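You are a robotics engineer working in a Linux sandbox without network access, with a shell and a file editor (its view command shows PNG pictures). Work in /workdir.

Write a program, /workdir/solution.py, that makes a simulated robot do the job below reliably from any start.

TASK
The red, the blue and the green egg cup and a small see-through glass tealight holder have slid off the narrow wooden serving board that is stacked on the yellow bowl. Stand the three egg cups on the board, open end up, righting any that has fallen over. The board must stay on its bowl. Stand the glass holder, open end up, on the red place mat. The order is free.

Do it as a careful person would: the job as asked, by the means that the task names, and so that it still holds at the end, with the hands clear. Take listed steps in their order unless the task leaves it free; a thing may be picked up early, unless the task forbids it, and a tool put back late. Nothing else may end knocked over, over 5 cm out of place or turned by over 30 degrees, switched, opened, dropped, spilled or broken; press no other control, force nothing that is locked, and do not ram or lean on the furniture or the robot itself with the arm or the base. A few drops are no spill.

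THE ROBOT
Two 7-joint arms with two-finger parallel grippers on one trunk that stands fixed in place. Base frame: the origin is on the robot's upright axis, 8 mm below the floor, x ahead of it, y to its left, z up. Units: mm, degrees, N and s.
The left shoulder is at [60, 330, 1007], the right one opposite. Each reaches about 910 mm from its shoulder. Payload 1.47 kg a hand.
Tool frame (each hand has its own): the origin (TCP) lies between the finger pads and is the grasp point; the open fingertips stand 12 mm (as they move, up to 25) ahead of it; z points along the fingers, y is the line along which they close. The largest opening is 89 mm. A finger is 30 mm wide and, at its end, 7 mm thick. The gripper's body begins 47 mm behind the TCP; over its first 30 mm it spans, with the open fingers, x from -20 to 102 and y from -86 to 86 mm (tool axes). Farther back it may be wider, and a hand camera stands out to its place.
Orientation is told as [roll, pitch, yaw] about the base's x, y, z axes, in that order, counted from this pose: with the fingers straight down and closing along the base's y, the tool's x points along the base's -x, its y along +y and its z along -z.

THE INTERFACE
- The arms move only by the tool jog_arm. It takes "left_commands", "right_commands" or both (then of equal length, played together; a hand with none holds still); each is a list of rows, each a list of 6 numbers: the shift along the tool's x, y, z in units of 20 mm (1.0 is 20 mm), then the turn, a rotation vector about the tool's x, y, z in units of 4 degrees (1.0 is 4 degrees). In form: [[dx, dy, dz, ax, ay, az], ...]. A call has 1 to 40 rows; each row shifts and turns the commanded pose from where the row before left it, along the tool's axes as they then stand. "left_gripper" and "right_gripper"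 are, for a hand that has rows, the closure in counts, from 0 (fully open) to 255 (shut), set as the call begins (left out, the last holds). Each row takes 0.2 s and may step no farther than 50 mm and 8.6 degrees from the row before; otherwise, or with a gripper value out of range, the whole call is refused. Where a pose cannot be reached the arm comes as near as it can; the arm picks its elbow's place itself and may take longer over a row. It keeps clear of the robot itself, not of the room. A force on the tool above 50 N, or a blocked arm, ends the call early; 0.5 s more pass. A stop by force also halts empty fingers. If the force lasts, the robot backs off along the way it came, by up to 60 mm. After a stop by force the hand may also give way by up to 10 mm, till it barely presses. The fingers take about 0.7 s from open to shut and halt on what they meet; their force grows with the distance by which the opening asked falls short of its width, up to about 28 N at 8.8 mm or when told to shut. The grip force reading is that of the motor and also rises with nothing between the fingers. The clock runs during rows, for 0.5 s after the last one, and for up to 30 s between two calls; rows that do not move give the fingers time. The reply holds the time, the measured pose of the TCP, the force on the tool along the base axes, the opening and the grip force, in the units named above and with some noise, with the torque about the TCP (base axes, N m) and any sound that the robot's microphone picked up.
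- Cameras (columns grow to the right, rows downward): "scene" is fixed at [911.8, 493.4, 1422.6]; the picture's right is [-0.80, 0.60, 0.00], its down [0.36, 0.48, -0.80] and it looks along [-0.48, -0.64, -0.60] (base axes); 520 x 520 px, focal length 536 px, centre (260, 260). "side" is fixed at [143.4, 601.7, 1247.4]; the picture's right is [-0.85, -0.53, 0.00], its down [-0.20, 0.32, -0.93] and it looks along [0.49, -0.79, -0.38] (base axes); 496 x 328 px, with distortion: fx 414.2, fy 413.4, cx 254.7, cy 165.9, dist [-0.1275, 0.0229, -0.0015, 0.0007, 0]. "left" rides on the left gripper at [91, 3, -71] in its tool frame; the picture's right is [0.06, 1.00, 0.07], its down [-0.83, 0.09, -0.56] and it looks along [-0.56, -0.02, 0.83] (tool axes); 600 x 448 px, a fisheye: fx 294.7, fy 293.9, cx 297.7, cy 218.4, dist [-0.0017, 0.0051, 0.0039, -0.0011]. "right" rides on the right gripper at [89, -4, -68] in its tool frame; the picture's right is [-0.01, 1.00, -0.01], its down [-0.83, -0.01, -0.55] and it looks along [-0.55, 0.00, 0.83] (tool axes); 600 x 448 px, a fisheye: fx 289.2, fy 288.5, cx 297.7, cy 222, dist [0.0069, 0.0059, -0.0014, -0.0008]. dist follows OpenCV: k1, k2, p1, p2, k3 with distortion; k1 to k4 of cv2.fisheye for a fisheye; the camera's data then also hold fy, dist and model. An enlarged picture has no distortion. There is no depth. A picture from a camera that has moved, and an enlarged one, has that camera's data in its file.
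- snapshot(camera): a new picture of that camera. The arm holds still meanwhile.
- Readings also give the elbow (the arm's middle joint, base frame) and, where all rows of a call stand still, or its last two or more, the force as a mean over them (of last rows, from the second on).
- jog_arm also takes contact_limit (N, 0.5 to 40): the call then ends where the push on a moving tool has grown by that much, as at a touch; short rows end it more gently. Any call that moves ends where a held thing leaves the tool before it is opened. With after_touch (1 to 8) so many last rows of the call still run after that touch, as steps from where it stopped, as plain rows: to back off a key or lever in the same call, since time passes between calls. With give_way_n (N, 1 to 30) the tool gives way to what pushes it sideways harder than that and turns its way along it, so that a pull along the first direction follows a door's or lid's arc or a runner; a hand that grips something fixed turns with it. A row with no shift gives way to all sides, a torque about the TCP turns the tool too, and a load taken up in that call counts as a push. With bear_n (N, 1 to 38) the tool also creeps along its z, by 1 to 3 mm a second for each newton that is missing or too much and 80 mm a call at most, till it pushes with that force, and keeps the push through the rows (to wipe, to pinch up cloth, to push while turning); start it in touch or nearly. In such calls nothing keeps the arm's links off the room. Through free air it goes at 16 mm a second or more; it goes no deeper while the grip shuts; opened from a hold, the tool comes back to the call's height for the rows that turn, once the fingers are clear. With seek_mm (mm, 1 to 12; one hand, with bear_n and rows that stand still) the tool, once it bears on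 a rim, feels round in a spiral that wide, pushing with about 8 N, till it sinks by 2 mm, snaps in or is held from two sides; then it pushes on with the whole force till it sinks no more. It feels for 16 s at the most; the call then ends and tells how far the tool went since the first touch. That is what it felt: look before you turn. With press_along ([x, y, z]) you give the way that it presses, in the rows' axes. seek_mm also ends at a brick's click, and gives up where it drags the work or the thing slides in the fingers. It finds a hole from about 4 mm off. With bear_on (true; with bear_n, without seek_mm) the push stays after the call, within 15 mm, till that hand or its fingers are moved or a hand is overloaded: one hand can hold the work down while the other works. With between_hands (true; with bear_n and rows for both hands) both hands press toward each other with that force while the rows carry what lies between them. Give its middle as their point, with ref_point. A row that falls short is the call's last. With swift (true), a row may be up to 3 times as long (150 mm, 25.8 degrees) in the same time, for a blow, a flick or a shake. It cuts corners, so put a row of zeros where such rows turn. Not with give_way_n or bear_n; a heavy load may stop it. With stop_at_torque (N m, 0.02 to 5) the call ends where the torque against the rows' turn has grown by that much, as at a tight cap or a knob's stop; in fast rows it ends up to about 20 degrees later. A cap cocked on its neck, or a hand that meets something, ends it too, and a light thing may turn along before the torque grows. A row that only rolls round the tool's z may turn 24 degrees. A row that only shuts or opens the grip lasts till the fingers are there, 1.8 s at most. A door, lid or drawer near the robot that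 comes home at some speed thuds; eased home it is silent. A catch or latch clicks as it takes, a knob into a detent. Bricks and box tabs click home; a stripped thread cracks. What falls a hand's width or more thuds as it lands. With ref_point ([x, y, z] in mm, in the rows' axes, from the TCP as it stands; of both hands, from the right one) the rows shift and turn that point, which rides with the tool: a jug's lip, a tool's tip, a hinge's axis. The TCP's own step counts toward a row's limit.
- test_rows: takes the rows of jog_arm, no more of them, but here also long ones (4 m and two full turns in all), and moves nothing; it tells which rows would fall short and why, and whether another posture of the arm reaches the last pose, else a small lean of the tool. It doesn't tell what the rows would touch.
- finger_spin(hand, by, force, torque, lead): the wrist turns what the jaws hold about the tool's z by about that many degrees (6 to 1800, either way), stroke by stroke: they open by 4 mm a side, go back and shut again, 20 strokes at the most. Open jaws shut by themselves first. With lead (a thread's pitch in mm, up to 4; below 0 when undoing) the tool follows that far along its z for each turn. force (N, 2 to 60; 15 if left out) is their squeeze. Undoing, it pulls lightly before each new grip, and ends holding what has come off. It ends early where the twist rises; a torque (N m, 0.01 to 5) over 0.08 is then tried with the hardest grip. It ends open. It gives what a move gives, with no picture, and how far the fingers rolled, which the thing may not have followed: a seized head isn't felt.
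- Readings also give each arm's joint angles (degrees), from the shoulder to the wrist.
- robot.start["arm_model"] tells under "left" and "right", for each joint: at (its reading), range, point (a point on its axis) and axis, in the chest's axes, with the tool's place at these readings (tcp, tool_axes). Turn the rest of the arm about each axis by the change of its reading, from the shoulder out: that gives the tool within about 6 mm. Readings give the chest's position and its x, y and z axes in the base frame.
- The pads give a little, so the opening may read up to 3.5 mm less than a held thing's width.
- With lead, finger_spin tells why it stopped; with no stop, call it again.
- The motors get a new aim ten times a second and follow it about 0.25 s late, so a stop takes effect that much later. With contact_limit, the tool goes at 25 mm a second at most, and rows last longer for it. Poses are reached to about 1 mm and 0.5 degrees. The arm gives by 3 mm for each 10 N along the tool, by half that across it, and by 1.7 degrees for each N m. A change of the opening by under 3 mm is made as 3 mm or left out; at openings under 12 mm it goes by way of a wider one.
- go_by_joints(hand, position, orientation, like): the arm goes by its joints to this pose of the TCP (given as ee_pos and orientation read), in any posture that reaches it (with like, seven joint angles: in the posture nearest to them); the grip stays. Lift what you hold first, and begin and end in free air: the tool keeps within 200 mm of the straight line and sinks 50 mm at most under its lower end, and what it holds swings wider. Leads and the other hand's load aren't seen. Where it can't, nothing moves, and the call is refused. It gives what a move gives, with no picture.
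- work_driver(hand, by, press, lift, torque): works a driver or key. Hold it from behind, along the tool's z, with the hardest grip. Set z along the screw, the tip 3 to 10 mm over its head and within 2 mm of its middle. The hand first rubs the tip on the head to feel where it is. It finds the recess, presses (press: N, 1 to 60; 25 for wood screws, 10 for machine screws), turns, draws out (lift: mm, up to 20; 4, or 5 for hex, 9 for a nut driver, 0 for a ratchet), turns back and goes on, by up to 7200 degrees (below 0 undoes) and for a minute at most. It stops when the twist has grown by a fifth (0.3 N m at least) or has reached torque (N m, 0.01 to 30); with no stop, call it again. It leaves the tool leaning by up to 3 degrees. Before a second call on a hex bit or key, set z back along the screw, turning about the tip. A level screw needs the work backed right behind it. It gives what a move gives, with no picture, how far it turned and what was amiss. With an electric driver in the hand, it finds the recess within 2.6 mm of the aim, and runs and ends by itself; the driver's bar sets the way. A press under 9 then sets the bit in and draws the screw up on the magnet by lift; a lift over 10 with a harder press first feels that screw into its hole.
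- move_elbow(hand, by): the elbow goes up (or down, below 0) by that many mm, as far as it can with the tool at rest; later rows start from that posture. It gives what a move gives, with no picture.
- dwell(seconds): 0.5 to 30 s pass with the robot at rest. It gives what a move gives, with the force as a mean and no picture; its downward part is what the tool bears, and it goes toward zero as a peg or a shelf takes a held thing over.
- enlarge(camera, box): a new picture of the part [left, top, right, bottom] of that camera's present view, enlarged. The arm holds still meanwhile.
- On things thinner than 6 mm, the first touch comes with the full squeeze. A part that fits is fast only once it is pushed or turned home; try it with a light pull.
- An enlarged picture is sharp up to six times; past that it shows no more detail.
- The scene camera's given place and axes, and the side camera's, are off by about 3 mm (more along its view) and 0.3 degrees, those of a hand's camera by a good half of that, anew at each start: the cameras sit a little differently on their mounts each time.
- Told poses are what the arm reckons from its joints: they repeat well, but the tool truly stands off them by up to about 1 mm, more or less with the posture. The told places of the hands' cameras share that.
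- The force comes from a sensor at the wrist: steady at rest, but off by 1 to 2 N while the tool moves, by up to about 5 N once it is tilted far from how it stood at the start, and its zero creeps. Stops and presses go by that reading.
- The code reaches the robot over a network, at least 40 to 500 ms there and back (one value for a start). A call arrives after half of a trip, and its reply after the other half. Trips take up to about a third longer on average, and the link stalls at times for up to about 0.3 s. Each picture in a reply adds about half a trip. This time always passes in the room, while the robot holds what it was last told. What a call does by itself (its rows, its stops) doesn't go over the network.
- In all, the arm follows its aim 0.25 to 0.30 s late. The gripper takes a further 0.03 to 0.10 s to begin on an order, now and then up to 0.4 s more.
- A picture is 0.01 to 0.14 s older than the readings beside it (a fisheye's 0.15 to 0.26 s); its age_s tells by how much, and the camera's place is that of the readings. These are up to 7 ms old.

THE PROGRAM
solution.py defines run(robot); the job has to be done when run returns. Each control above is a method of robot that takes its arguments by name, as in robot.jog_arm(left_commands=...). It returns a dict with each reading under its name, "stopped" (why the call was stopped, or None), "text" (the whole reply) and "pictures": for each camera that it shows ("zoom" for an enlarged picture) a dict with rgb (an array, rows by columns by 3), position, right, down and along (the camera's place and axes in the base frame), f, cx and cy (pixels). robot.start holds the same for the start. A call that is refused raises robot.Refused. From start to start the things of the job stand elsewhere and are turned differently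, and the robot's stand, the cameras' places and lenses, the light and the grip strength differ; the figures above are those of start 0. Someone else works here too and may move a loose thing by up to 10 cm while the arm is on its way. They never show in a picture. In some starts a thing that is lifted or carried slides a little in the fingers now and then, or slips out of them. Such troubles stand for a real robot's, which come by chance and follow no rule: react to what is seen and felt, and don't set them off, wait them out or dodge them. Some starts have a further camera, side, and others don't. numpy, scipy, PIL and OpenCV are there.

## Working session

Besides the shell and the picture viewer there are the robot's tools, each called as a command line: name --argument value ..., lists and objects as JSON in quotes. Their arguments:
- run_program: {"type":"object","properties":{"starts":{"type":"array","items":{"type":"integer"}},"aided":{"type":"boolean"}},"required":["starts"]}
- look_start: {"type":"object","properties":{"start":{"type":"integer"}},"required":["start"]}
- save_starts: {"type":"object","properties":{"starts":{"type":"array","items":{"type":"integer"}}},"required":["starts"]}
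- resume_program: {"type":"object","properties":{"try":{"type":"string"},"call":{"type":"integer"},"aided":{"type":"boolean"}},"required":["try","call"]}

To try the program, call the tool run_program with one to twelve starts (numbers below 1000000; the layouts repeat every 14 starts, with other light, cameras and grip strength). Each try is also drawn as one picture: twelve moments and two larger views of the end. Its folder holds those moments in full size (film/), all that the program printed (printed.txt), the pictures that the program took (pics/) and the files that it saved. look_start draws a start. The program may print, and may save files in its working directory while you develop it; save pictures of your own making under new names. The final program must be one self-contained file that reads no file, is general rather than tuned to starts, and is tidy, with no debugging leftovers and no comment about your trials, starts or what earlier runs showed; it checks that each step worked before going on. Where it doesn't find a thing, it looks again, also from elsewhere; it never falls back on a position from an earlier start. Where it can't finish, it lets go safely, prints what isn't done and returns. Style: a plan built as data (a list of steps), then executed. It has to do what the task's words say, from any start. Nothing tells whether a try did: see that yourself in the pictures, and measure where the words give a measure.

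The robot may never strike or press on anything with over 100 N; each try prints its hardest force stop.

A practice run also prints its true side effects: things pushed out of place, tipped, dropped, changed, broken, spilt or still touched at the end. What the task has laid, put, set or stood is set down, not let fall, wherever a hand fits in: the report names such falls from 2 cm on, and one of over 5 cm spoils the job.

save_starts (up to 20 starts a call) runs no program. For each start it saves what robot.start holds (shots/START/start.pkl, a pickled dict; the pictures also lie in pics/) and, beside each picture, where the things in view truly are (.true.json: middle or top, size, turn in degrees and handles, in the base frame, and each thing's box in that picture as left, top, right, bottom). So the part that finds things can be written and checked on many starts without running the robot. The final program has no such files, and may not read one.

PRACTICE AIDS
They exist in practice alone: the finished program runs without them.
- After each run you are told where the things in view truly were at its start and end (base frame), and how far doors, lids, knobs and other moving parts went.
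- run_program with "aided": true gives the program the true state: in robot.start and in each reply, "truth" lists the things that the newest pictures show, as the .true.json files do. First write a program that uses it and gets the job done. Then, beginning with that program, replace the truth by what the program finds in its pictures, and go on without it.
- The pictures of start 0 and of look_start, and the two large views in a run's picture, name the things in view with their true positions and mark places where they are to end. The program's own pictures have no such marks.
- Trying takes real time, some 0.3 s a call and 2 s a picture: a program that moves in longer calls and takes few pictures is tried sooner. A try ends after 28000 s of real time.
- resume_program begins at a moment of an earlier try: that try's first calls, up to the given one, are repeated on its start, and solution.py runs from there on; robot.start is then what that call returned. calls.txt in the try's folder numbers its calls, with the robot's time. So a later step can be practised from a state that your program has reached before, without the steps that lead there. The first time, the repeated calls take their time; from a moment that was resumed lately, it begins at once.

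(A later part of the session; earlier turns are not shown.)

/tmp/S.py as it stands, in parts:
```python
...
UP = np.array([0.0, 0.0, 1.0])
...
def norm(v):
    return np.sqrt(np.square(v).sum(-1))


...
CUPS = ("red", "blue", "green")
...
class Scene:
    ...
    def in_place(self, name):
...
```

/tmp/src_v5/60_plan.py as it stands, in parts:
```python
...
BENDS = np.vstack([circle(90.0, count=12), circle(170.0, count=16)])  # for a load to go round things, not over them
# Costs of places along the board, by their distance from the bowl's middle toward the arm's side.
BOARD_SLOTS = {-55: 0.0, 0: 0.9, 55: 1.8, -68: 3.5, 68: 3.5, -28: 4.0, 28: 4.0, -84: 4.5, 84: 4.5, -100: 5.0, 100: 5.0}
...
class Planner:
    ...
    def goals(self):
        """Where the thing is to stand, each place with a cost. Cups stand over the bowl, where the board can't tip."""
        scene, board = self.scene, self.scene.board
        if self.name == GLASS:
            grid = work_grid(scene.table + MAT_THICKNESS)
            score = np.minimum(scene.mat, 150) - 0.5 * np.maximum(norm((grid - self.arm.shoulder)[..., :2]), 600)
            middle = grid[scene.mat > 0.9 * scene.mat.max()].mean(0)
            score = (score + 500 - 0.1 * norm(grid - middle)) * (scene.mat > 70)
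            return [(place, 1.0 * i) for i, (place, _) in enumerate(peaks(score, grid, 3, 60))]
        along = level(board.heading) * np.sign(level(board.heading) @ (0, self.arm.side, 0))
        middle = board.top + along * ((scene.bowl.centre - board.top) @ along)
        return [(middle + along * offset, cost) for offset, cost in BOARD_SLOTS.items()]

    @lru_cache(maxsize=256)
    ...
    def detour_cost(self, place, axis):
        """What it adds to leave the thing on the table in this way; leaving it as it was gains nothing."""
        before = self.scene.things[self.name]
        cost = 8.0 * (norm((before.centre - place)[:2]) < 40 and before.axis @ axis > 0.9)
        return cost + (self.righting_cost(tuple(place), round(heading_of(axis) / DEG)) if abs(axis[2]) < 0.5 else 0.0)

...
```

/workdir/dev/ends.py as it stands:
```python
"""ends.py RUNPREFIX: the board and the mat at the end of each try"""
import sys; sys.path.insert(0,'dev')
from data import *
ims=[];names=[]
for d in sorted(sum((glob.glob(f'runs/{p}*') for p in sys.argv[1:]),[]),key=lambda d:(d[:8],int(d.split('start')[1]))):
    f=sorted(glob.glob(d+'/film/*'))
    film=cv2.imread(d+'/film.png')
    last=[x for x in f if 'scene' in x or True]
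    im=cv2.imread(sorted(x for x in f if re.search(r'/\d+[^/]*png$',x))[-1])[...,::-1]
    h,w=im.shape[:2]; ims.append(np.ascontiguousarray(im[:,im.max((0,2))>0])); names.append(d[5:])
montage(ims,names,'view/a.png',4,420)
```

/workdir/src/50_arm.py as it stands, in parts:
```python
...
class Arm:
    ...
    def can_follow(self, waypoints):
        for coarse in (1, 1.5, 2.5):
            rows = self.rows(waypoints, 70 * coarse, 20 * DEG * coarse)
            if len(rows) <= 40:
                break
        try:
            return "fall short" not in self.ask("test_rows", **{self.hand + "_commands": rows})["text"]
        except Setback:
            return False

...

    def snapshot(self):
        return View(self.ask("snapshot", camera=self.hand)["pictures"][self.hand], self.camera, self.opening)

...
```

```bash
cd /workdir && python3 - <<'E'
f='src/60_plan.py'; s=open(f).read()
old='''        return [(middle + along * offset, cost) for offset, cost in BOARD_SLOTS.items()]
'''
new='''        taken = [(scene.things[cup].centre - middle) @ along for cup in CUPS if cup != self.name and scene.in_place(cup)]
        beside = [offset + step for offset in taken for step in (-CUP_PITCH, CUP_PITCH)]
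        between = [sum(pair) / 2 for pair in itertools.combinations(taken, 2)]
        slots, costs = zip(*sorted(BOARD_SLOTS.items()))
        return [(middle + along * offset, np.interp(offset, slots, costs)) for offset in (*slots, *beside, *between)
                if abs(offset) <= slots[-1] and all(abs(offset - other) > CUP_PITCH - 8 for other in taken)]
'''
assert old in s; s=s.replace(old,new)
old='''        """What it adds to leave the thing on the table in this way; leaving it as it was gains nothing."""
        before = self.scene.things[self.name]
        cost = 8.0 * (norm((before.centre - place)[:2]) < 40 and before.axis @ axis > 0.9)
'''
new='''        """What it adds to leave the thing on the table in this way. Once it has room, only righting is a gain."""
        before = self.scene.things[self.name]
        has_room = any(norm((before.centre - spot)[:2]) < 40 for spot in self.free_spots)
        cost = 8.0 * (has_room and max(before.axis @ UP, before.axis @ axis) > 0.9)
'''
assert old in s; s=s.replace(old,new)
old='''# Costs of places along the board'''
new='''CUP_PITCH = 53.0
# Costs of places along the board'''
assert old in s; s=s.replace(old,new)
open(f,'w').write(s)
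E
awk 'length>120' src/*.py; time python3 dev/eval_slots.py 240
```

```text
        taken = [(scene.things[cup].centre - middle) @ along for cup in CUPS if cup != self.name and scene.in_place(cup)]
small errors 120 of 120
anywhere 120 of 120
time mean 2.2 max 6.8
real	6m1.974s
user	10m20.402s
sys	0m15.981s
```

```bash
cd /workdir && python3 - <<'E'
f='src/60_plan.py'; s=open(f).read()
old='''        taken = [(scene.things[cup].centre - middle) @ along for cup in CUPS if cup != self.name and scene.in_place(cup)]
'''
new='''        taken = [(scene.things[name].centre - middle) @ along
                 for name in CUPS if name != self.name and scene.in_place(name)]
'''
assert old in s; open(f,'w').write(s.replace(old,new))
E
dev/build.sh; awk 'length>120' solution.py; diff /tmp/solution_v5.py solution.py; cp solution.py /tmp/solution_v6.py; rm -rf /tmp/src_v6; cp -r src /tmp/src_v6
```

```text
1175a1176
> CUP_PITCH = 53.0
1394c1395,1401
<         return [(middle + along * offset, cost) for offset, cost in BOARD_SLOTS.items()]
---
>         taken = [(scene.things[name].centre - middle) @ along
>                  for name in CUPS if name != self.name and scene.in_place(name)]
>         beside = [offset + step for offset in taken for step in (-CUP_PITCH, CUP_PITCH)]
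>         between = [sum(pair) / 2 for pair in itertools.combinations(taken, 2)]
>         slots, costs = zip(*sorted(BOARD_SLOTS.items()))
>         return [(middle + along * offset, np.interp(offset, slots, costs)) for offset in (*slots, *beside, *between)
>                 if abs(offset) <= slots[-1] and all(abs(offset - other) > CUP_PITCH - 8 for other in taken)]
1406c1413
<         """What it adds to leave the thing on the table in this way; leaving it as it was gains nothing."""
---
>         """What it adds to leave the thing on the table in this way. Once it has room, only righting is a gain."""
1408c1415,1416
<         cost = 8.0 * (norm((before.centre - place)[:2]) < 40 and before.axis @ axis > 0.9)
---
>         has_room = any(norm((before.centre - spot)[:2]) < 40 for spot in self.free_spots)
>         cost = 8.0 * (has_room and max(before.axis @ UP, before.axis @ axis) > 0.9)
```

run_program --starts '[815,826,827,828,829,830,831,832,833,834,835,836]'

```text
start 815: the program ran to its end; ended at 423 s after 155 calls; force stops 0; side effects: none; picture: runs/041_start815/film.png
truly, at the start (base frame, mm): egg cup middle [733.0, 221.0, 773.0], turned 47.0 degrees; serving board middle [685.0, 17.0, 836.0], turned -87.0 degrees; egg cup middle [655.0, 221.0, 773.0], turned -169.0 degrees; egg cup middle [694.0, 205.0, 773.0], turned -87.0 degrees; tealight holder middle [564.0, -108.0, 781.0], turned 93.0 degrees; place mat middle [733.0, -384.0, 753.0], its own corners [[546.0, -177.0, 753.0], [589.0, -622.0, 753.0], [920.0, -590.0, 753.0], [878.0, -145.0, 753.0]], 100% lying open
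truly, at the end (base frame, mm): egg cup middle [682.0, 72.0, 860.0], turned 41.0 degrees; serving board middle [685.0, 17.0, 836.0], turned -87.0 degrees; egg cup middle [682.0, -31.0, 860.0], turned 162.0 degrees; egg cup middle [685.0, 18.0, 860.0], turned -83.0 degrees; tealight holder middle [708.0, -348.0, 782.0], turned 60.0 degrees; place mat middle [733.0, -384.0, 753.0], its own corners [[546.0, -177.0, 753.0], [589.0, -622.0, 753.0], [920.0, -590.0, 753.0], [878.0, -145.0, 753.0]], 100% lying open
truly, parts that move: coffee mill crank turns from 0 (shut) to 360 (open) degrees: -0 at the start, -0 to -0 on the way, -0 at the end; coffee mill drawer slides from 0 (shut) to 85 (open) mm: 0 at the start, 0 to 0 on the way, 0 at the end; lighter button slides from 0 (shut) to 5 (open) mm: -0 at the start, -0 to -0 on the way, -0 at the end; kitchen scale tare button slides from 0 (shut) to 2 (open) mm: -0 at the start, -0 to -0 on the way, -0 at the end
Setback: the glass one is not where it was expected.

start 826: the program ran to its end; ended at 406 s after 151 calls; force stops 0; side effects: none; picture: runs/041_start826/film.png
truly, at the start (base frame, mm): egg cup middle [666.0, 156.0, 778.0], turned 135.0 degrees; serving board middle [643.0, -43.0, 841.0], turned 101.0 degrees; egg cup middle [552.0, 132.0, 778.0], turned 146.0 degrees; egg cup middle [724.0, 39.0, 777.0], turned 51.0 degrees; tealight holder middle [536.0, -168.0, 787.0], turned -99.0 degrees; place mat middle [658.0, -461.0, 759.0], its own corners [[495.0, -235.0, 759.0], [488.0, -682.0, 759.0], [821.0, -687.0, 759.0], [828.0, -240.0, 759.0]], 100% lying open; enamel bowl middle [645.0, -44.0, 798.0], turned -82.0 degrees
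truly, at the end (base frame, mm): egg cup middle [644.0, -46.0, 865.0], turned 151.0 degrees; serving board middle [643.0, -43.0, 841.0], turned 101.0 degrees; egg cup middle [653.0, -99.0, 865.0], turned 123.0 degrees; egg cup middle [636.0, 10.0, 865.0], turned 3.0 degrees; tealight holder middle [644.0, -474.0, 788.0], turned -132.0 degrees; place mat middle [658.0, -461.0, 759.0], its own corners [[495.0, -235.0, 759.0], [488.0, -682.0, 759.0], [821.0, -687.0, 759.0], [828.0, -240.0, 759.0]], 100% lying open
truly, parts that move: coffee mill crank turns from 0 (shut) to 360 (open) degrees: -0 at the start, -0 to -0 on the way, -0 at the end; coffee mill drawer slides from 0 (shut) to 85 (open) mm: 0 at the start, 0 to 0 on the way, 0 at the end; lighter button slides from 0 (shut) to 5 (open) mm: -0 at the start, -0 to -0 on the way, -0 at the end

start 827: the program ran to its end; ended at 318 s after 132 calls; force stops 0; side effects: none; picture: runs/041_start827/film.png
truly, at the start (base frame, mm): egg cup middle [493.0, 187.0, 773.0], turned -122.0 degrees; serving board middle [618.0, 72.0, 836.0], turned -73.0 degrees; egg cup middle [502.0, 616.0, 773.0], turned 20.0 degrees; egg cup middle [667.0, 271.0, 772.0], turned 29.0 degrees; tealight holder middle [523.0, -93.0, 782.0], turned -84.0 degrees; place mat middle [695.0, -348.0, 753.0], its own corners [[494.0, -154.0, 754.0], [566.0, -596.0, 754.0], [895.0, -542.0, 754.0], [823.0, -101.0, 754.0]], 100% lying open; enamel bowl middle [622.0, 71.0, 793.0], turned -83.0 degrees
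truly, at the end (base frame, mm): egg cup middle [619.0, 70.0, 860.0], turned 161.0 degrees; serving board middle [618.0, 72.0, 836.0], turned -73.0 degrees; egg cup middle [636.0, 19.0, 860.0], turned -51.0 degrees; egg cup middle [602.0, 124.0, 860.0], turned 39.0 degrees; tealight holder middle [671.0, -348.0, 783.0], turned -112.0 degrees; place mat middle [695.0, -348.0, 753.0], its own corners [[494.0, -154.0, 754.0], [566.0, -596.0, 754.0], [895.0, -542.0, 754.0], [823.0, -101.0, 754.0]], 100% lying open; lighter button middle [671.0, 473.0, 778.0], slid to -0.0 (shut 0.0, open 5.0); gas lighter middle [690.0, 441.0, 764.0], turned -58.0 degrees
truly, parts that move: coffee mill crank turns from 0 (shut) to 360 (open) degrees: -0 at the start, -0 to -0 on the way, -0 at the end; coffee mill drawer slides from 0 (shut) to 85 (open) mm: 0 at the start, 0 to 0 on the way, 0 at the end; lighter button slides from 0 (shut) to 5 (open) mm: -0 at the start, -0 to -0 on the way, -0 at the end; kitchen scale tare button slides from 0 (shut) to 2 (open) mm: -0 at the start, -0 to -0 on the way, -0 at the end

start 828: the program ran to its end; ended at 320 s after 130 calls; force stops 0; side effects: none; picture: runs/041_start828/film.png
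truly, at the start (base frame, mm): egg cup middle [486.0, 148.0, 762.0], turned 68.0 degrees; serving board middle [635.0, 13.0, 824.0], turned -87.0 degrees; egg cup middle [449.0, 538.0, 762.0], turned 127.0 degrees; egg cup middle [667.0, 233.0, 761.0], turned 104.0 degrees; tealight holder middle [518.0, -132.0, 769.0], turned -87.0 degrees; place mat middle [679.0, -394.0, 741.0], its own corners [[486.0, -192.0, 741.0], [541.0, -636.0, 741.0], [872.0, -595.0, 741.0], [816.0, -151.0, 741.0]], 100% lying open; enamel bowl middle [630.0, 17.0, 781.0], turned -87.0 degrees; lighter button middle [684.0, 420.0, 766.0], slid to -0.0 (shut 0.0, open 5.0)
truly, at the end (base frame, mm): egg cup middle [637.0, -37.0, 849.0], turned 60.0 degrees; serving board middle [635.0, 13.0, 824.0], turned -87.0 degrees; egg cup middle [635.0, 16.0, 849.0], turned -25.0 degrees; egg cup middle [632.0, 72.0, 849.0], turned 175.0 degrees; tealight holder middle [660.0, -403.0, 770.0], turned -112.0 degrees; place mat middle [679.0, -394.0, 741.0], its own corners [[486.0, -192.0, 741.0], [541.0, -636.0, 741.0], [872.0, -595.0, 741.0], [816.0, -151.0, 741.0]], 100% lying open; lighter button middle [684.0, 420.0, 766.0], slid to -0.0 (shut 0.0, open 5.0); gas lighter middle [705.0, 389.0, 751.0], turned -55.0 degrees
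truly, parts that move: lighter button slides from 0 (shut) to 5 (open) mm: -0 at the start, -0 to -0 on the way, -0 at the end; coffee mill crank turns from 0 (shut) to 360 (open) degrees: -0 at the start, -0 to -0 on the way, -0 at the end; coffee mill drawer slides from 0 (shut) to 85 (open) mm: 0 at the start, 0 to 0 on the way, 0 at the end; kitchen scale tare button slides from 0 (shut) to 2 (open) mm: -0 at the start, -0 to -0 on the way, -0 at the end

start 829: the program ran to its end; ended at 445 s after 182 calls; force stops 0; side effects: none; picture: runs/041_start829/film.png
truly, at the start (base frame, mm): egg cup middle [733.0, 221.0, 773.0], turned 47.0 degrees; serving board middle [685.0, 17.0, 836.0], turned -87.0 degrees; egg cup middle [655.0, 221.0, 773.0], turned -169.0 degrees; egg cup middle [694.0, 205.0, 773.0], turned -87.0 degrees; tealight holder middle [564.0, -108.0, 781.0], turned 93.0 degrees; place mat middle [733.0, -384.0, 753.0], its own corners [[546.0, -177.0, 753.0], [589.0, -622.0, 753.0], [920.0, -590.0, 753.0], [878.0, -145.0, 753.0]], 100% lying open
truly, at the end (base frame, mm): egg cup middle [681.0, 69.0, 860.0], turned 25.0 degrees; serving board middle [685.0, 17.0, 836.0], turned -87.0 degrees; egg cup middle [682.0, -36.0, 860.0], turned 161.0 degrees; egg cup middle [686.0, 17.0, 860.0], turned -94.0 degrees; tealight holder middle [715.0, -397.0, 782.0], turned 61.0 degrees; place mat middle [733.0, -384.0, 753.0], its own corners [[546.0, -177.0, 753.0], [589.0, -622.0, 753.0], [920.0, -590.0, 753.0], [878.0, -145.0, 753.0]], 100% lying open
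truly, parts that move: coffee mill crank turns from 0 (shut) to 360 (open) degrees: -0 at the start, -0 to -0 on the way, -0 at the end; coffee mill drawer slides from 0 (shut) to 85 (open) mm: 0 at the start, 0 to 0 on the way, 0 at the end; lighter button slides from 0 (shut) to 5 (open) mm: -0 at the start, -0 to -0 on the way, -0 at the end; kitchen scale tare button slides from 0 (shut) to 2 (open) mm: -0 at the start, -0 to -0 on the way, -0 at the end
Setback: the left arm finds no clear way.

start 830: the program ran to its end; ended at 388 s after 132 calls; force stops 0; side effects: none; picture: runs/041_start830/film.png
truly, at the start (base frame, mm): egg cup middle [473.0, 64.0, 778.0], turned 79.0 degrees; serving board middle [611.0, 24.0, 840.0], turned -104.0 degrees; egg cup middle [698.0, 198.0, 778.0], turned -65.0 degrees; egg cup middle [674.0, 324.0, 776.0], turned -48.0 degrees; tealight holder middle [503.0, -118.0, 785.0], turned -77.0 degrees; place mat middle [652.0, -388.0, 757.0], its own corners [[469.0, -177.0, 757.0], [502.0, -623.0, 757.0], [834.0, -598.0, 757.0], [802.0, -153.0, 757.0]], 100% lying open; enamel bowl middle [610.0, 26.0, 797.0], turned -88.0 degrees
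truly, at the end (base frame, mm): egg cup middle [609.0, 27.0, 864.0], turned 23.0 degrees; serving board middle [611.0, 24.0, 840.0], turned -104.0 degrees; egg cup middle [597.0, -26.0, 864.0], turned -67.0 degrees; egg cup middle [623.0, 73.0, 864.0], turned 22.0 degrees; tealight holder middle [648.0, -404.0, 786.0], turned -121.0 degrees; place mat middle [652.0, -388.0, 757.0], its own corners [[469.0, -177.0, 757.0], [502.0, -623.0, 757.0], [834.0, -598.0, 757.0], [802.0, -153.0, 757.0]], 100% lying open; lighter button middle [716.0, 502.0, 781.0], slid to -0.0 (shut 0.0, open 5.0); gas lighter middle [721.0, 465.0, 767.0], turned -83.0 degrees
truly, parts that move: coffee mill crank turns from 0 (shut) to 360 (open) degrees: -0 at the start, -0 to -0 on the way, -0 at the end; coffee mill drawer slides from 0 (shut) to 85 (open) mm: 0 at the start, 0 to 0 on the way, 0 at the end; lighter button slides from 0 (shut) to 5 (open) mm: -0 at the start, -0 to -0 on the way, -0 at the end; kitchen scale tare button slides from 0 (shut) to 2 (open) mm: -0 at the start, -0 to -0 on the way, -0 at the end

start 831: the program ran to its end; ended at 430 s after 162 calls; force stops 0; side effects: none; picture: runs/041_start831/film.png
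truly, at the start (base frame, mm): egg cup middle [528.0, 133.0, 775.0], turned -55.0 degrees; serving board middle [602.0, -106.0, 838.0], turned 96.0 degrees; egg cup middle [595.0, 226.0, 775.0], turned -40.0 degrees; egg cup middle [658.0, 273.0, 775.0], turned -174.0 degrees; tealight holder middle [472.0, -225.0, 783.0], turned -107.0 degrees; place mat middle [575.0, -521.0, 755.0], its own corners [[423.0, -287.0, 755.0], [394.0, -733.0, 755.0], [727.0, -754.0, 755.0], [755.0, -308.0, 755.0]], 100% lying open; enamel bowl middle [601.0, -101.0, 794.0], turned -84.0 degrees
truly, at the end (base frame, mm): egg cup middle [607.0, -156.0, 861.0], turned -45.0 degrees; serving board middle [602.0, -106.0, 838.0], turned 96.0 degrees; egg cup middle [596.0, -45.0, 861.0], turned -90.0 degrees; egg cup middle [602.0, -99.0, 861.0], turned 89.0 degrees; tealight holder middle [574.0, -534.0, 784.0], turned -147.0 degrees; place mat middle [575.0, -521.0, 755.0], its own corners [[423.0, -287.0, 755.0], [394.0, -733.0, 755.0], [727.0, -754.0, 755.0], [755.0, -308.0, 755.0]], 100% lying open
truly, parts that move: coffee mill crank turns from 0 (shut) to 360 (open) degrees: -0 at the start, -0 to -0 on the way, -0 at the end; coffee mill drawer slides from 0 (shut) to 85 (open) mm: 0 at the start, 0 to 0 on the way, 0 at the end; lighter button slides from 0 (shut) to 5 (open) mm: -0 at the start, -0 to -0 on the way, -0 at the end; kitchen scale tare button slides from 0 (shut) to 2 (open) mm: -0 at the start, -0 to -0 on the way, -0 at the end
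Setback: the green one is not where it was expected.

start 832: the program ran to its end; ended at 332 s after 129 calls; force stops 0; side effects: none; picture: runs/041_start832/film.png
truly, at the start (base frame, mm): egg cup middle [528.0, 309.0, 762.0], turned -102.0 degrees; serving board middle [668.0, 63.0, 825.0], turned 68.0 degrees; egg cup middle [687.0, 428.0, 762.0], turned -67.0 degrees; egg cup middle [656.0, 408.0, 769.0], turned -121.0 degrees; tealight holder middle [573.0, -78.0, 770.0], turned -86.0 degrees; place mat middle [733.0, -347.0, 742.0], its own corners [[541.0, -145.0, 742.0], [595.0, -589.0, 742.0], [925.0, -549.0, 742.0], [872.0, -105.0, 742.0]], 100% lying open; enamel bowl middle [672.0, 65.0, 781.0], turned -86.0 degrees; lighter button middle [726.0, 481.0, 766.0], slid to -0.0 (shut 0.0, open 5.0); gas lighter middle [744.0, 448.0, 752.0], turned -61.0 degrees
truly, at the end (base frame, mm): egg cup middle [670.0, 65.0, 848.0], turned -51.0 degrees; serving board middle [668.0, 63.0, 825.0], turned 68.0 degrees; egg cup middle [693.0, 115.0, 848.0], turned -60.0 degrees; egg cup middle [647.0, 12.0, 848.0], turned -165.0 degrees; tealight holder middle [714.0, -345.0, 771.0], turned -173.0 degrees; place mat middle [733.0, -347.0, 742.0], its own corners [[541.0, -145.0, 742.0], [595.0, -589.0, 742.0], [925.0, -549.0, 742.0], [872.0, -105.0, 742.0]], 100% lying open; lighter button middle [726.0, 481.0, 766.0], slid to -0.0 (shut 0.0, open 5.0); gas lighter middle [744.0, 448.0, 752.0], turned -61.0 degrees
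truly, parts that move: lighter button slides from 0 (shut) to 5 (open) mm: -0 at the start, -0 to -0 on the way, -0 at the end; coffee mill crank turns from 0 (shut) to 360 (open) degrees: -0 at the start, -0 to -0 on the way, -0 at the end; coffee mill drawer slides from 0 (shut) to 85 (open) mm: 0 at the start, 0 to 0 on the way, 0 at the end

start 833: the program ran to its end; ended at 387 s after 159 calls; force stops 0; side effects: none; picture: runs/041_start833/film.png
truly, at the start (base frame, mm): egg cup middle [697.0, 137.0, 774.0], turned 49.0 degrees; serving board middle [593.0, -92.0, 837.0], turned -72.0 degrees; egg cup middle [664.0, 283.0, 774.0], turned -2.0 degrees; egg cup middle [630.0, 94.0, 774.0], turned -96.0 degrees; tealight holder middle [467.0, -182.0, 783.0], turned -87.0 degrees; place mat middle [574.0, -486.0, 755.0], its own corners [[423.0, -252.0, 755.0], [393.0, -698.0, 755.0], [726.0, -721.0, 755.0], [755.0, -275.0, 755.0]], 100% lying open
truly, at the end (base frame, mm): egg cup middle [590.0, -87.0, 861.0], turned -19.0 degrees; serving board middle [593.0, -92.0, 837.0], turned -72.0 degrees; egg cup middle [608.0, -139.0, 861.0], turned -35.0 degrees; egg cup middle [573.0, -33.0, 861.0], turned 178.0 degrees; tealight holder middle [571.0, -504.0, 784.0], turned -121.0 degrees; place mat middle [574.0, -486.0, 755.0], its own corners [[423.0, -252.0, 755.0], [393.0, -698.0, 755.0], [726.0, -721.0, 755.0], [755.0, -275.0, 755.0]], 100% lying open; lighter button middle [728.0, 333.0, 779.0], slid to -0.0 (shut 0.0, open 5.0); gas lighter middle [730.0, 296.0, 765.0], turned -88.0 degrees
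truly, parts that move: coffee mill crank turns from 0 (shut) to 360 (open) degrees: -0 at the start, -0 to -0 on the way, -0 at the end; coffee mill drawer slides from 0 (shut) to 85 (open) mm: 0 at the start, 0 to 0 on the way, 0 at the end; lighter button slides from 0 (shut) to 5 (open) mm: -0 at the start, -0 to -0 on the way, -0 at the end; kitchen scale tare button slides from 0 (shut) to 2 (open) mm: -0 at the start, -0 to -0 on the way, -0 at the end
Setback: the blue one is not in the fingers.

start 834: the program ran to its end; ended at 311 s after 132 calls; force stops 0; side effects: none; picture: runs/041_start834/film.png
truly, at the start (base frame, mm): egg cup middle [636.0, 313.0, 769.0], turned -169.0 degrees; serving board middle [651.0, 34.0, 832.0], turned 104.0 degrees; egg cup middle [598.0, 560.0, 769.0], turned 31.0 degrees; egg cup middle [648.0, 216.0, 769.0], turned -85.0 degrees; tealight holder middle [552.0, -102.0, 777.0], turned -73.0 degrees; place mat middle [708.0, -364.0, 749.0], its own corners [[514.0, -164.0, 749.0], [572.0, -608.0, 749.0], [902.0, -564.0, 749.0], [844.0, -121.0, 749.0]], 100% lying open; lighter button middle [725.0, 451.0, 773.0], slid to -0.0 (shut 0.0, open 5.0); gas lighter middle [734.0, 415.0, 759.0], turned -76.0 degrees; coffee mill crank middle [831.0, 136.0, 932.0], turned to -0.0 degrees (shut 0.0, open 360.0); enamel bowl middle [653.0, 33.0, 789.0], turned -75.0 degrees; coffee mill middle [819.0, 186.0, 824.0], turned -77.0 degrees
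truly, at the end (base frame, mm): egg cup middle [654.0, 36.0, 855.0], turned 98.0 degrees; serving board middle [651.0, 34.0, 832.0], turned 104.0 degrees; egg cup middle [667.0, -20.0, 855.0], turned -9.0 degrees; egg cup middle [640.0, 92.0, 855.0], turned -82.0 degrees; tealight holder middle [685.0, -336.0, 778.0], turned -105.0 degrees; place mat middle [708.0, -364.0, 749.0], its own corners [[514.0, -164.0, 749.0], [572.0, -608.0, 749.0], [902.0, -564.0, 749.0], [844.0, -121.0, 749.0]], 100% lying open; lighter button middle [725.0, 451.0, 773.0], slid to -0.0 (shut 0.0, open 5.0); gas lighter middle [734.0, 415.0, 759.0], turned -76.0 degrees
truly, parts that move: lighter button slides from 0 (shut) to 5 (open) mm: -0 at the start, -0 to -0 on the way, -0 at the end; coffee mill crank turns from 0 (shut) to 360 (open) degrees: -0 at the start, -0 to -0 on the way, -0 at the end; coffee mill drawer slides from 0 (shut) to 85 (open) mm: 0 at the start, 0 to 0 on the way, 0 at the end; kitchen scale tare button slides from 0 (shut) to 2 (open) mm: -0 at the start, -0 to -0 on the way, -0 at the end

start 835: the program ran to its end; ended at 373 s after 155 calls; force stops 0; side effects: none; picture: runs/041_start835/film.png
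truly, at the start (base frame, mm): egg cup middle [690.0, 221.0, 775.0], turned -173.0 degrees; serving board middle [597.0, 38.0, 838.0], turned 121.0 degrees; egg cup middle [507.0, 208.0, 775.0], turned 10.0 degrees; egg cup middle [620.0, 204.0, 775.0], turned -88.0 degrees; tealight holder middle [553.0, -102.0, 783.0], turned 170.0 degrees; place mat middle [647.0, -379.0, 755.0], its own corners [[464.0, -168.0, 755.0], [497.0, -614.0, 755.0], [829.0, -589.0, 755.0], [796.0, -144.0, 755.0]], 100% lying open; enamel bowl middle [597.0, 33.0, 794.0], turned -87.0 degrees
truly, at the end (base frame, mm): egg cup middle [598.0, 40.0, 862.0], turned 96.0 degrees; serving board middle [597.0, 38.0, 838.0], turned 121.0 degrees; egg cup middle [571.0, 86.0, 862.0], turned 9.0 degrees; egg cup middle [629.0, -11.0, 862.0], turned -95.0 degrees; tealight holder middle [649.0, -384.0, 784.0], turned 142.0 degrees; place mat middle [647.0, -379.0, 755.0], its own corners [[464.0, -168.0, 755.0], [497.0, -614.0, 755.0], [829.0, -589.0, 755.0], [796.0, -144.0, 755.0]], 100% lying open; lighter button middle [678.0, 452.0, 779.0], slid to -0.0 (shut 0.0, open 5.0); gas lighter middle [688.0, 416.0, 765.0], turned -75.0 degrees; stoneware mug middle [769.0, 592.0, 794.0], turned -135.0 degrees
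truly, parts that move: coffee mill crank turns from 0 (shut) to 360 (open) degrees: -0 at the start, -0 to -0 on the way, -0 at the end; coffee mill drawer slides from 0 (shut) to 85 (open) mm: 0 at the start, 0 to 0 on the way, 0 at the end; lighter button slides from 0 (shut) to 5 (open) mm: -0 at the start, -0 to -0 on the way, -0 at the end
Setback: the green one is not where it was expected.

start 836: the program ran to its end; ended at 337 s after 130 calls; force stops 0; side effects: none; picture: runs/041_start836/film.png
truly, at the start (base frame, mm): egg cup middle [668.0, 362.0, 780.0], turned 76.0 degrees; serving board middle [684.0, -34.0, 843.0], turned -91.0 degrees; egg cup middle [573.0, 211.0, 780.0], turned 55.0 degrees; egg cup middle [707.0, 152.0, 778.0], turned -8.0 degrees; tealight holder middle [562.0, -185.0, 788.0], turned -105.0 degrees; place mat middle [695.0, -463.0, 760.0], its own corners [[525.0, -242.0, 760.0], [533.0, -689.0, 760.0], [866.0, -683.0, 760.0], [858.0, -236.0, 760.0]], 100% lying open
truly, at the end (base frame, mm): egg cup middle [686.0, -88.0, 866.0], turned -1.0 degrees; serving board middle [684.0, -34.0, 843.0], turned -91.0 degrees; egg cup middle [683.0, -35.0, 866.0], turned 36.0 degrees; egg cup middle [684.0, 23.0, 866.0], turned 144.0 degrees; tealight holder middle [672.0, -439.0, 789.0], turned -131.0 degrees; place mat middle [695.0, -463.0, 760.0], its own corners [[525.0, -242.0, 760.0], [533.0, -689.0, 760.0], [866.0, -683.0, 760.0], [858.0, -236.0, 760.0]], 100% lying open; lighter button middle [771.0, 414.0, 784.0], slid to -0.0 (shut 0.0, open 5.0); gas lighter middle [797.0, 387.0, 770.0], turned -45.0 degrees
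truly, parts that move: coffee mill crank turns from 0 (shut) to 360 (open) degrees: -0 at the start, -0 to -0 on the way, -0 at the end; coffee mill drawer slides from 0 (shut) to 85 (open) mm: 0 at the start, 0 to 0 on the way, 0 at the end; lighter button slides from 0 (shut) to 5 (open) mm: -0 at the start, -0 to -0 on the way, -0 at the end; kitchen scale tare button slides from 0 (shut) to 2 (open) mm: -0 at the start, -0 to -0 on the way, -0 at the end
```

```bash
cd /workdir && python3 dev/ends.py 041; cat > dev/zooms.py <<'E'
import cv2,glob,numpy as np,os,sys
ims=[]
for d in sys.argv[1:]:
    for f in sorted(glob.glob(f'runs/{d}/pics/*_zoom.png')):
        im=cv2.resize(cv2.imread(f),(170,170)); cv2.putText(im,d[-3:]+':'+os.path.basename(f)[:3],(3,15),0,0.5,(0,255,0),1); ims.append(im)
    while len(ims)%9: ims.append(np.zeros_like(ims[0]))
cv2.imwrite('view/b.png',np.vstack([np.hstack(ims[i:i+9]) for i in range(0,len(ims),9)]))
E
python3 dev/zooms.py 041_start829 041_start833; awk '{printf "%s:%s:%s ", $1,$2,$4}' runs/041_start829/calls.txt | sed 's/jog_arm/j/g; s/test_rows/T/g; s/enlarge/Z/g; s/snapshot/S/g'
```

```text
1:2.5:j 2:7.1:j 3:7.4:S 4:10.0:j 5:10.3:S 6:13.1:j 7:13.4:S 8:16.2:j 9:16.5:S 10:19.1:j 11:24.5:j 12:24.8:S 13:27.4:j 14:27.7:S 15:30.5:j 16:30.8:S 17:33.6:j 18:33.8:S 19:57.2:T 20:60.1:j 21:62.2:j 22:64.0:j 23:69.1:j 24:71.5:j 25:89.9:j 26:90.4:T 27:93.6:j 28:93.9:Z 29:94.5:T 30:99.0:j 31:99.2:Z 32:105.0:T 33:108.0:j 34:108.2:Z 35:114.1:j 36:116.1:j 37:118.3:j 38:118.9:T 39:124.5:j 40:129.3:j 41:133.7:j 42:135.8:j 43:138.6:j 44:138.8:Z 45:142.4:j 46:142.9:T 47:145.7:j 48:146.0:Z 49:146.8:T 50:152.6:j 51:152.9:Z 52:160.7:T 53:165.3:j 54:165.5:Z 55:171.7:j 56:173.7:j 57:177.9:j 58:178.2:Z 59:181.0:T 60:186.5:j 61:186.7:Z 62:188.9:T 63:190.7:j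 64:190.9:Z 65:198.9:j 66:205.6:j 67:207.6:j 68:210.6:j 69:210.8:Z 70:211.8:T 71:212.1:T 72:214.7:j 73:215.0:Z 74:215.7:T 75:216.0:T 76:216.3:T 77:219.3:j 78:219.6:Z 79:228.7:T 80:229.6:T 81:230.0:T 82:230.3:T 83:230.6:T 84:230.9:T 85:231.2:T 86:231.6:T 87:231.9:T 88:232.2:T 89:232.5:T 90:232.8:T 91:233.2:T 92:233.5:T 93:233.8:T 94:234.1:T 95:234.4:T 96:234.7:T 97:235.0:T 98:235.4:T 99:235.7:T 100:236.0:T 101:239.1:j 102:243.8:go_by_joints 103:246.8:j 104:247.1:S 105:249.7:j 106:250.0:S 107:252.8:j 108:253.0:S 109:255.8:j 110:256.1:S 111:259.3:j 112:259.6:S 113:262.1:j 114:262.4:S 115:265.2:j 116:265.5:S 117:268.3:j 118:268.6:S 119:290.3:T 120:293.5:j 121:293.8:Z 122:294.4:T 123:298.8:j 124:299.1:Z 125:307.1:T 126:311.5:j 127:311.8:Z 128:318.1:j 129:320.1:j 130:322.5:j 131:322.8:Z 132:325.3:T 133:329.9:j 134:330.2:Z 135:332.6:S 136:333.0:Z 137:339.0:j 138:343.9:j 139:345.7:j 140:348.5:j 141:348.8:Z 142:349.7:T 143:352.3:j 144:352.6:Z 145:353.2:T 146:356.4:j 147:356.7:Z 148:366.1:T 149:372.6:j 150:372.8:Z 151:378.9:j 152:380.9:j 153:383.1:j 154:383.4:Z 155:386.7:T 156:392.3:j 157:392.6:Z 158:394.8:S 159:395.2:Z 160:401.5:j 161:406.3:j 162:408.1:j 163:410.9:j 164:411.2:Z 165:416.9:j 166:420.6:go_by_joints 167:423.4:j 168:423.6:S 169:426.2:j 170:426.5:S 171:429.3:j 172:429.6:S 173:432.4:j 174:432.6:S 175:435.7:j 176:435.9:S 177:438.5:j 178:438.8:S 179:441.6:j 180:441.9:S 181:444.7:j 182:445.0:S 
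```

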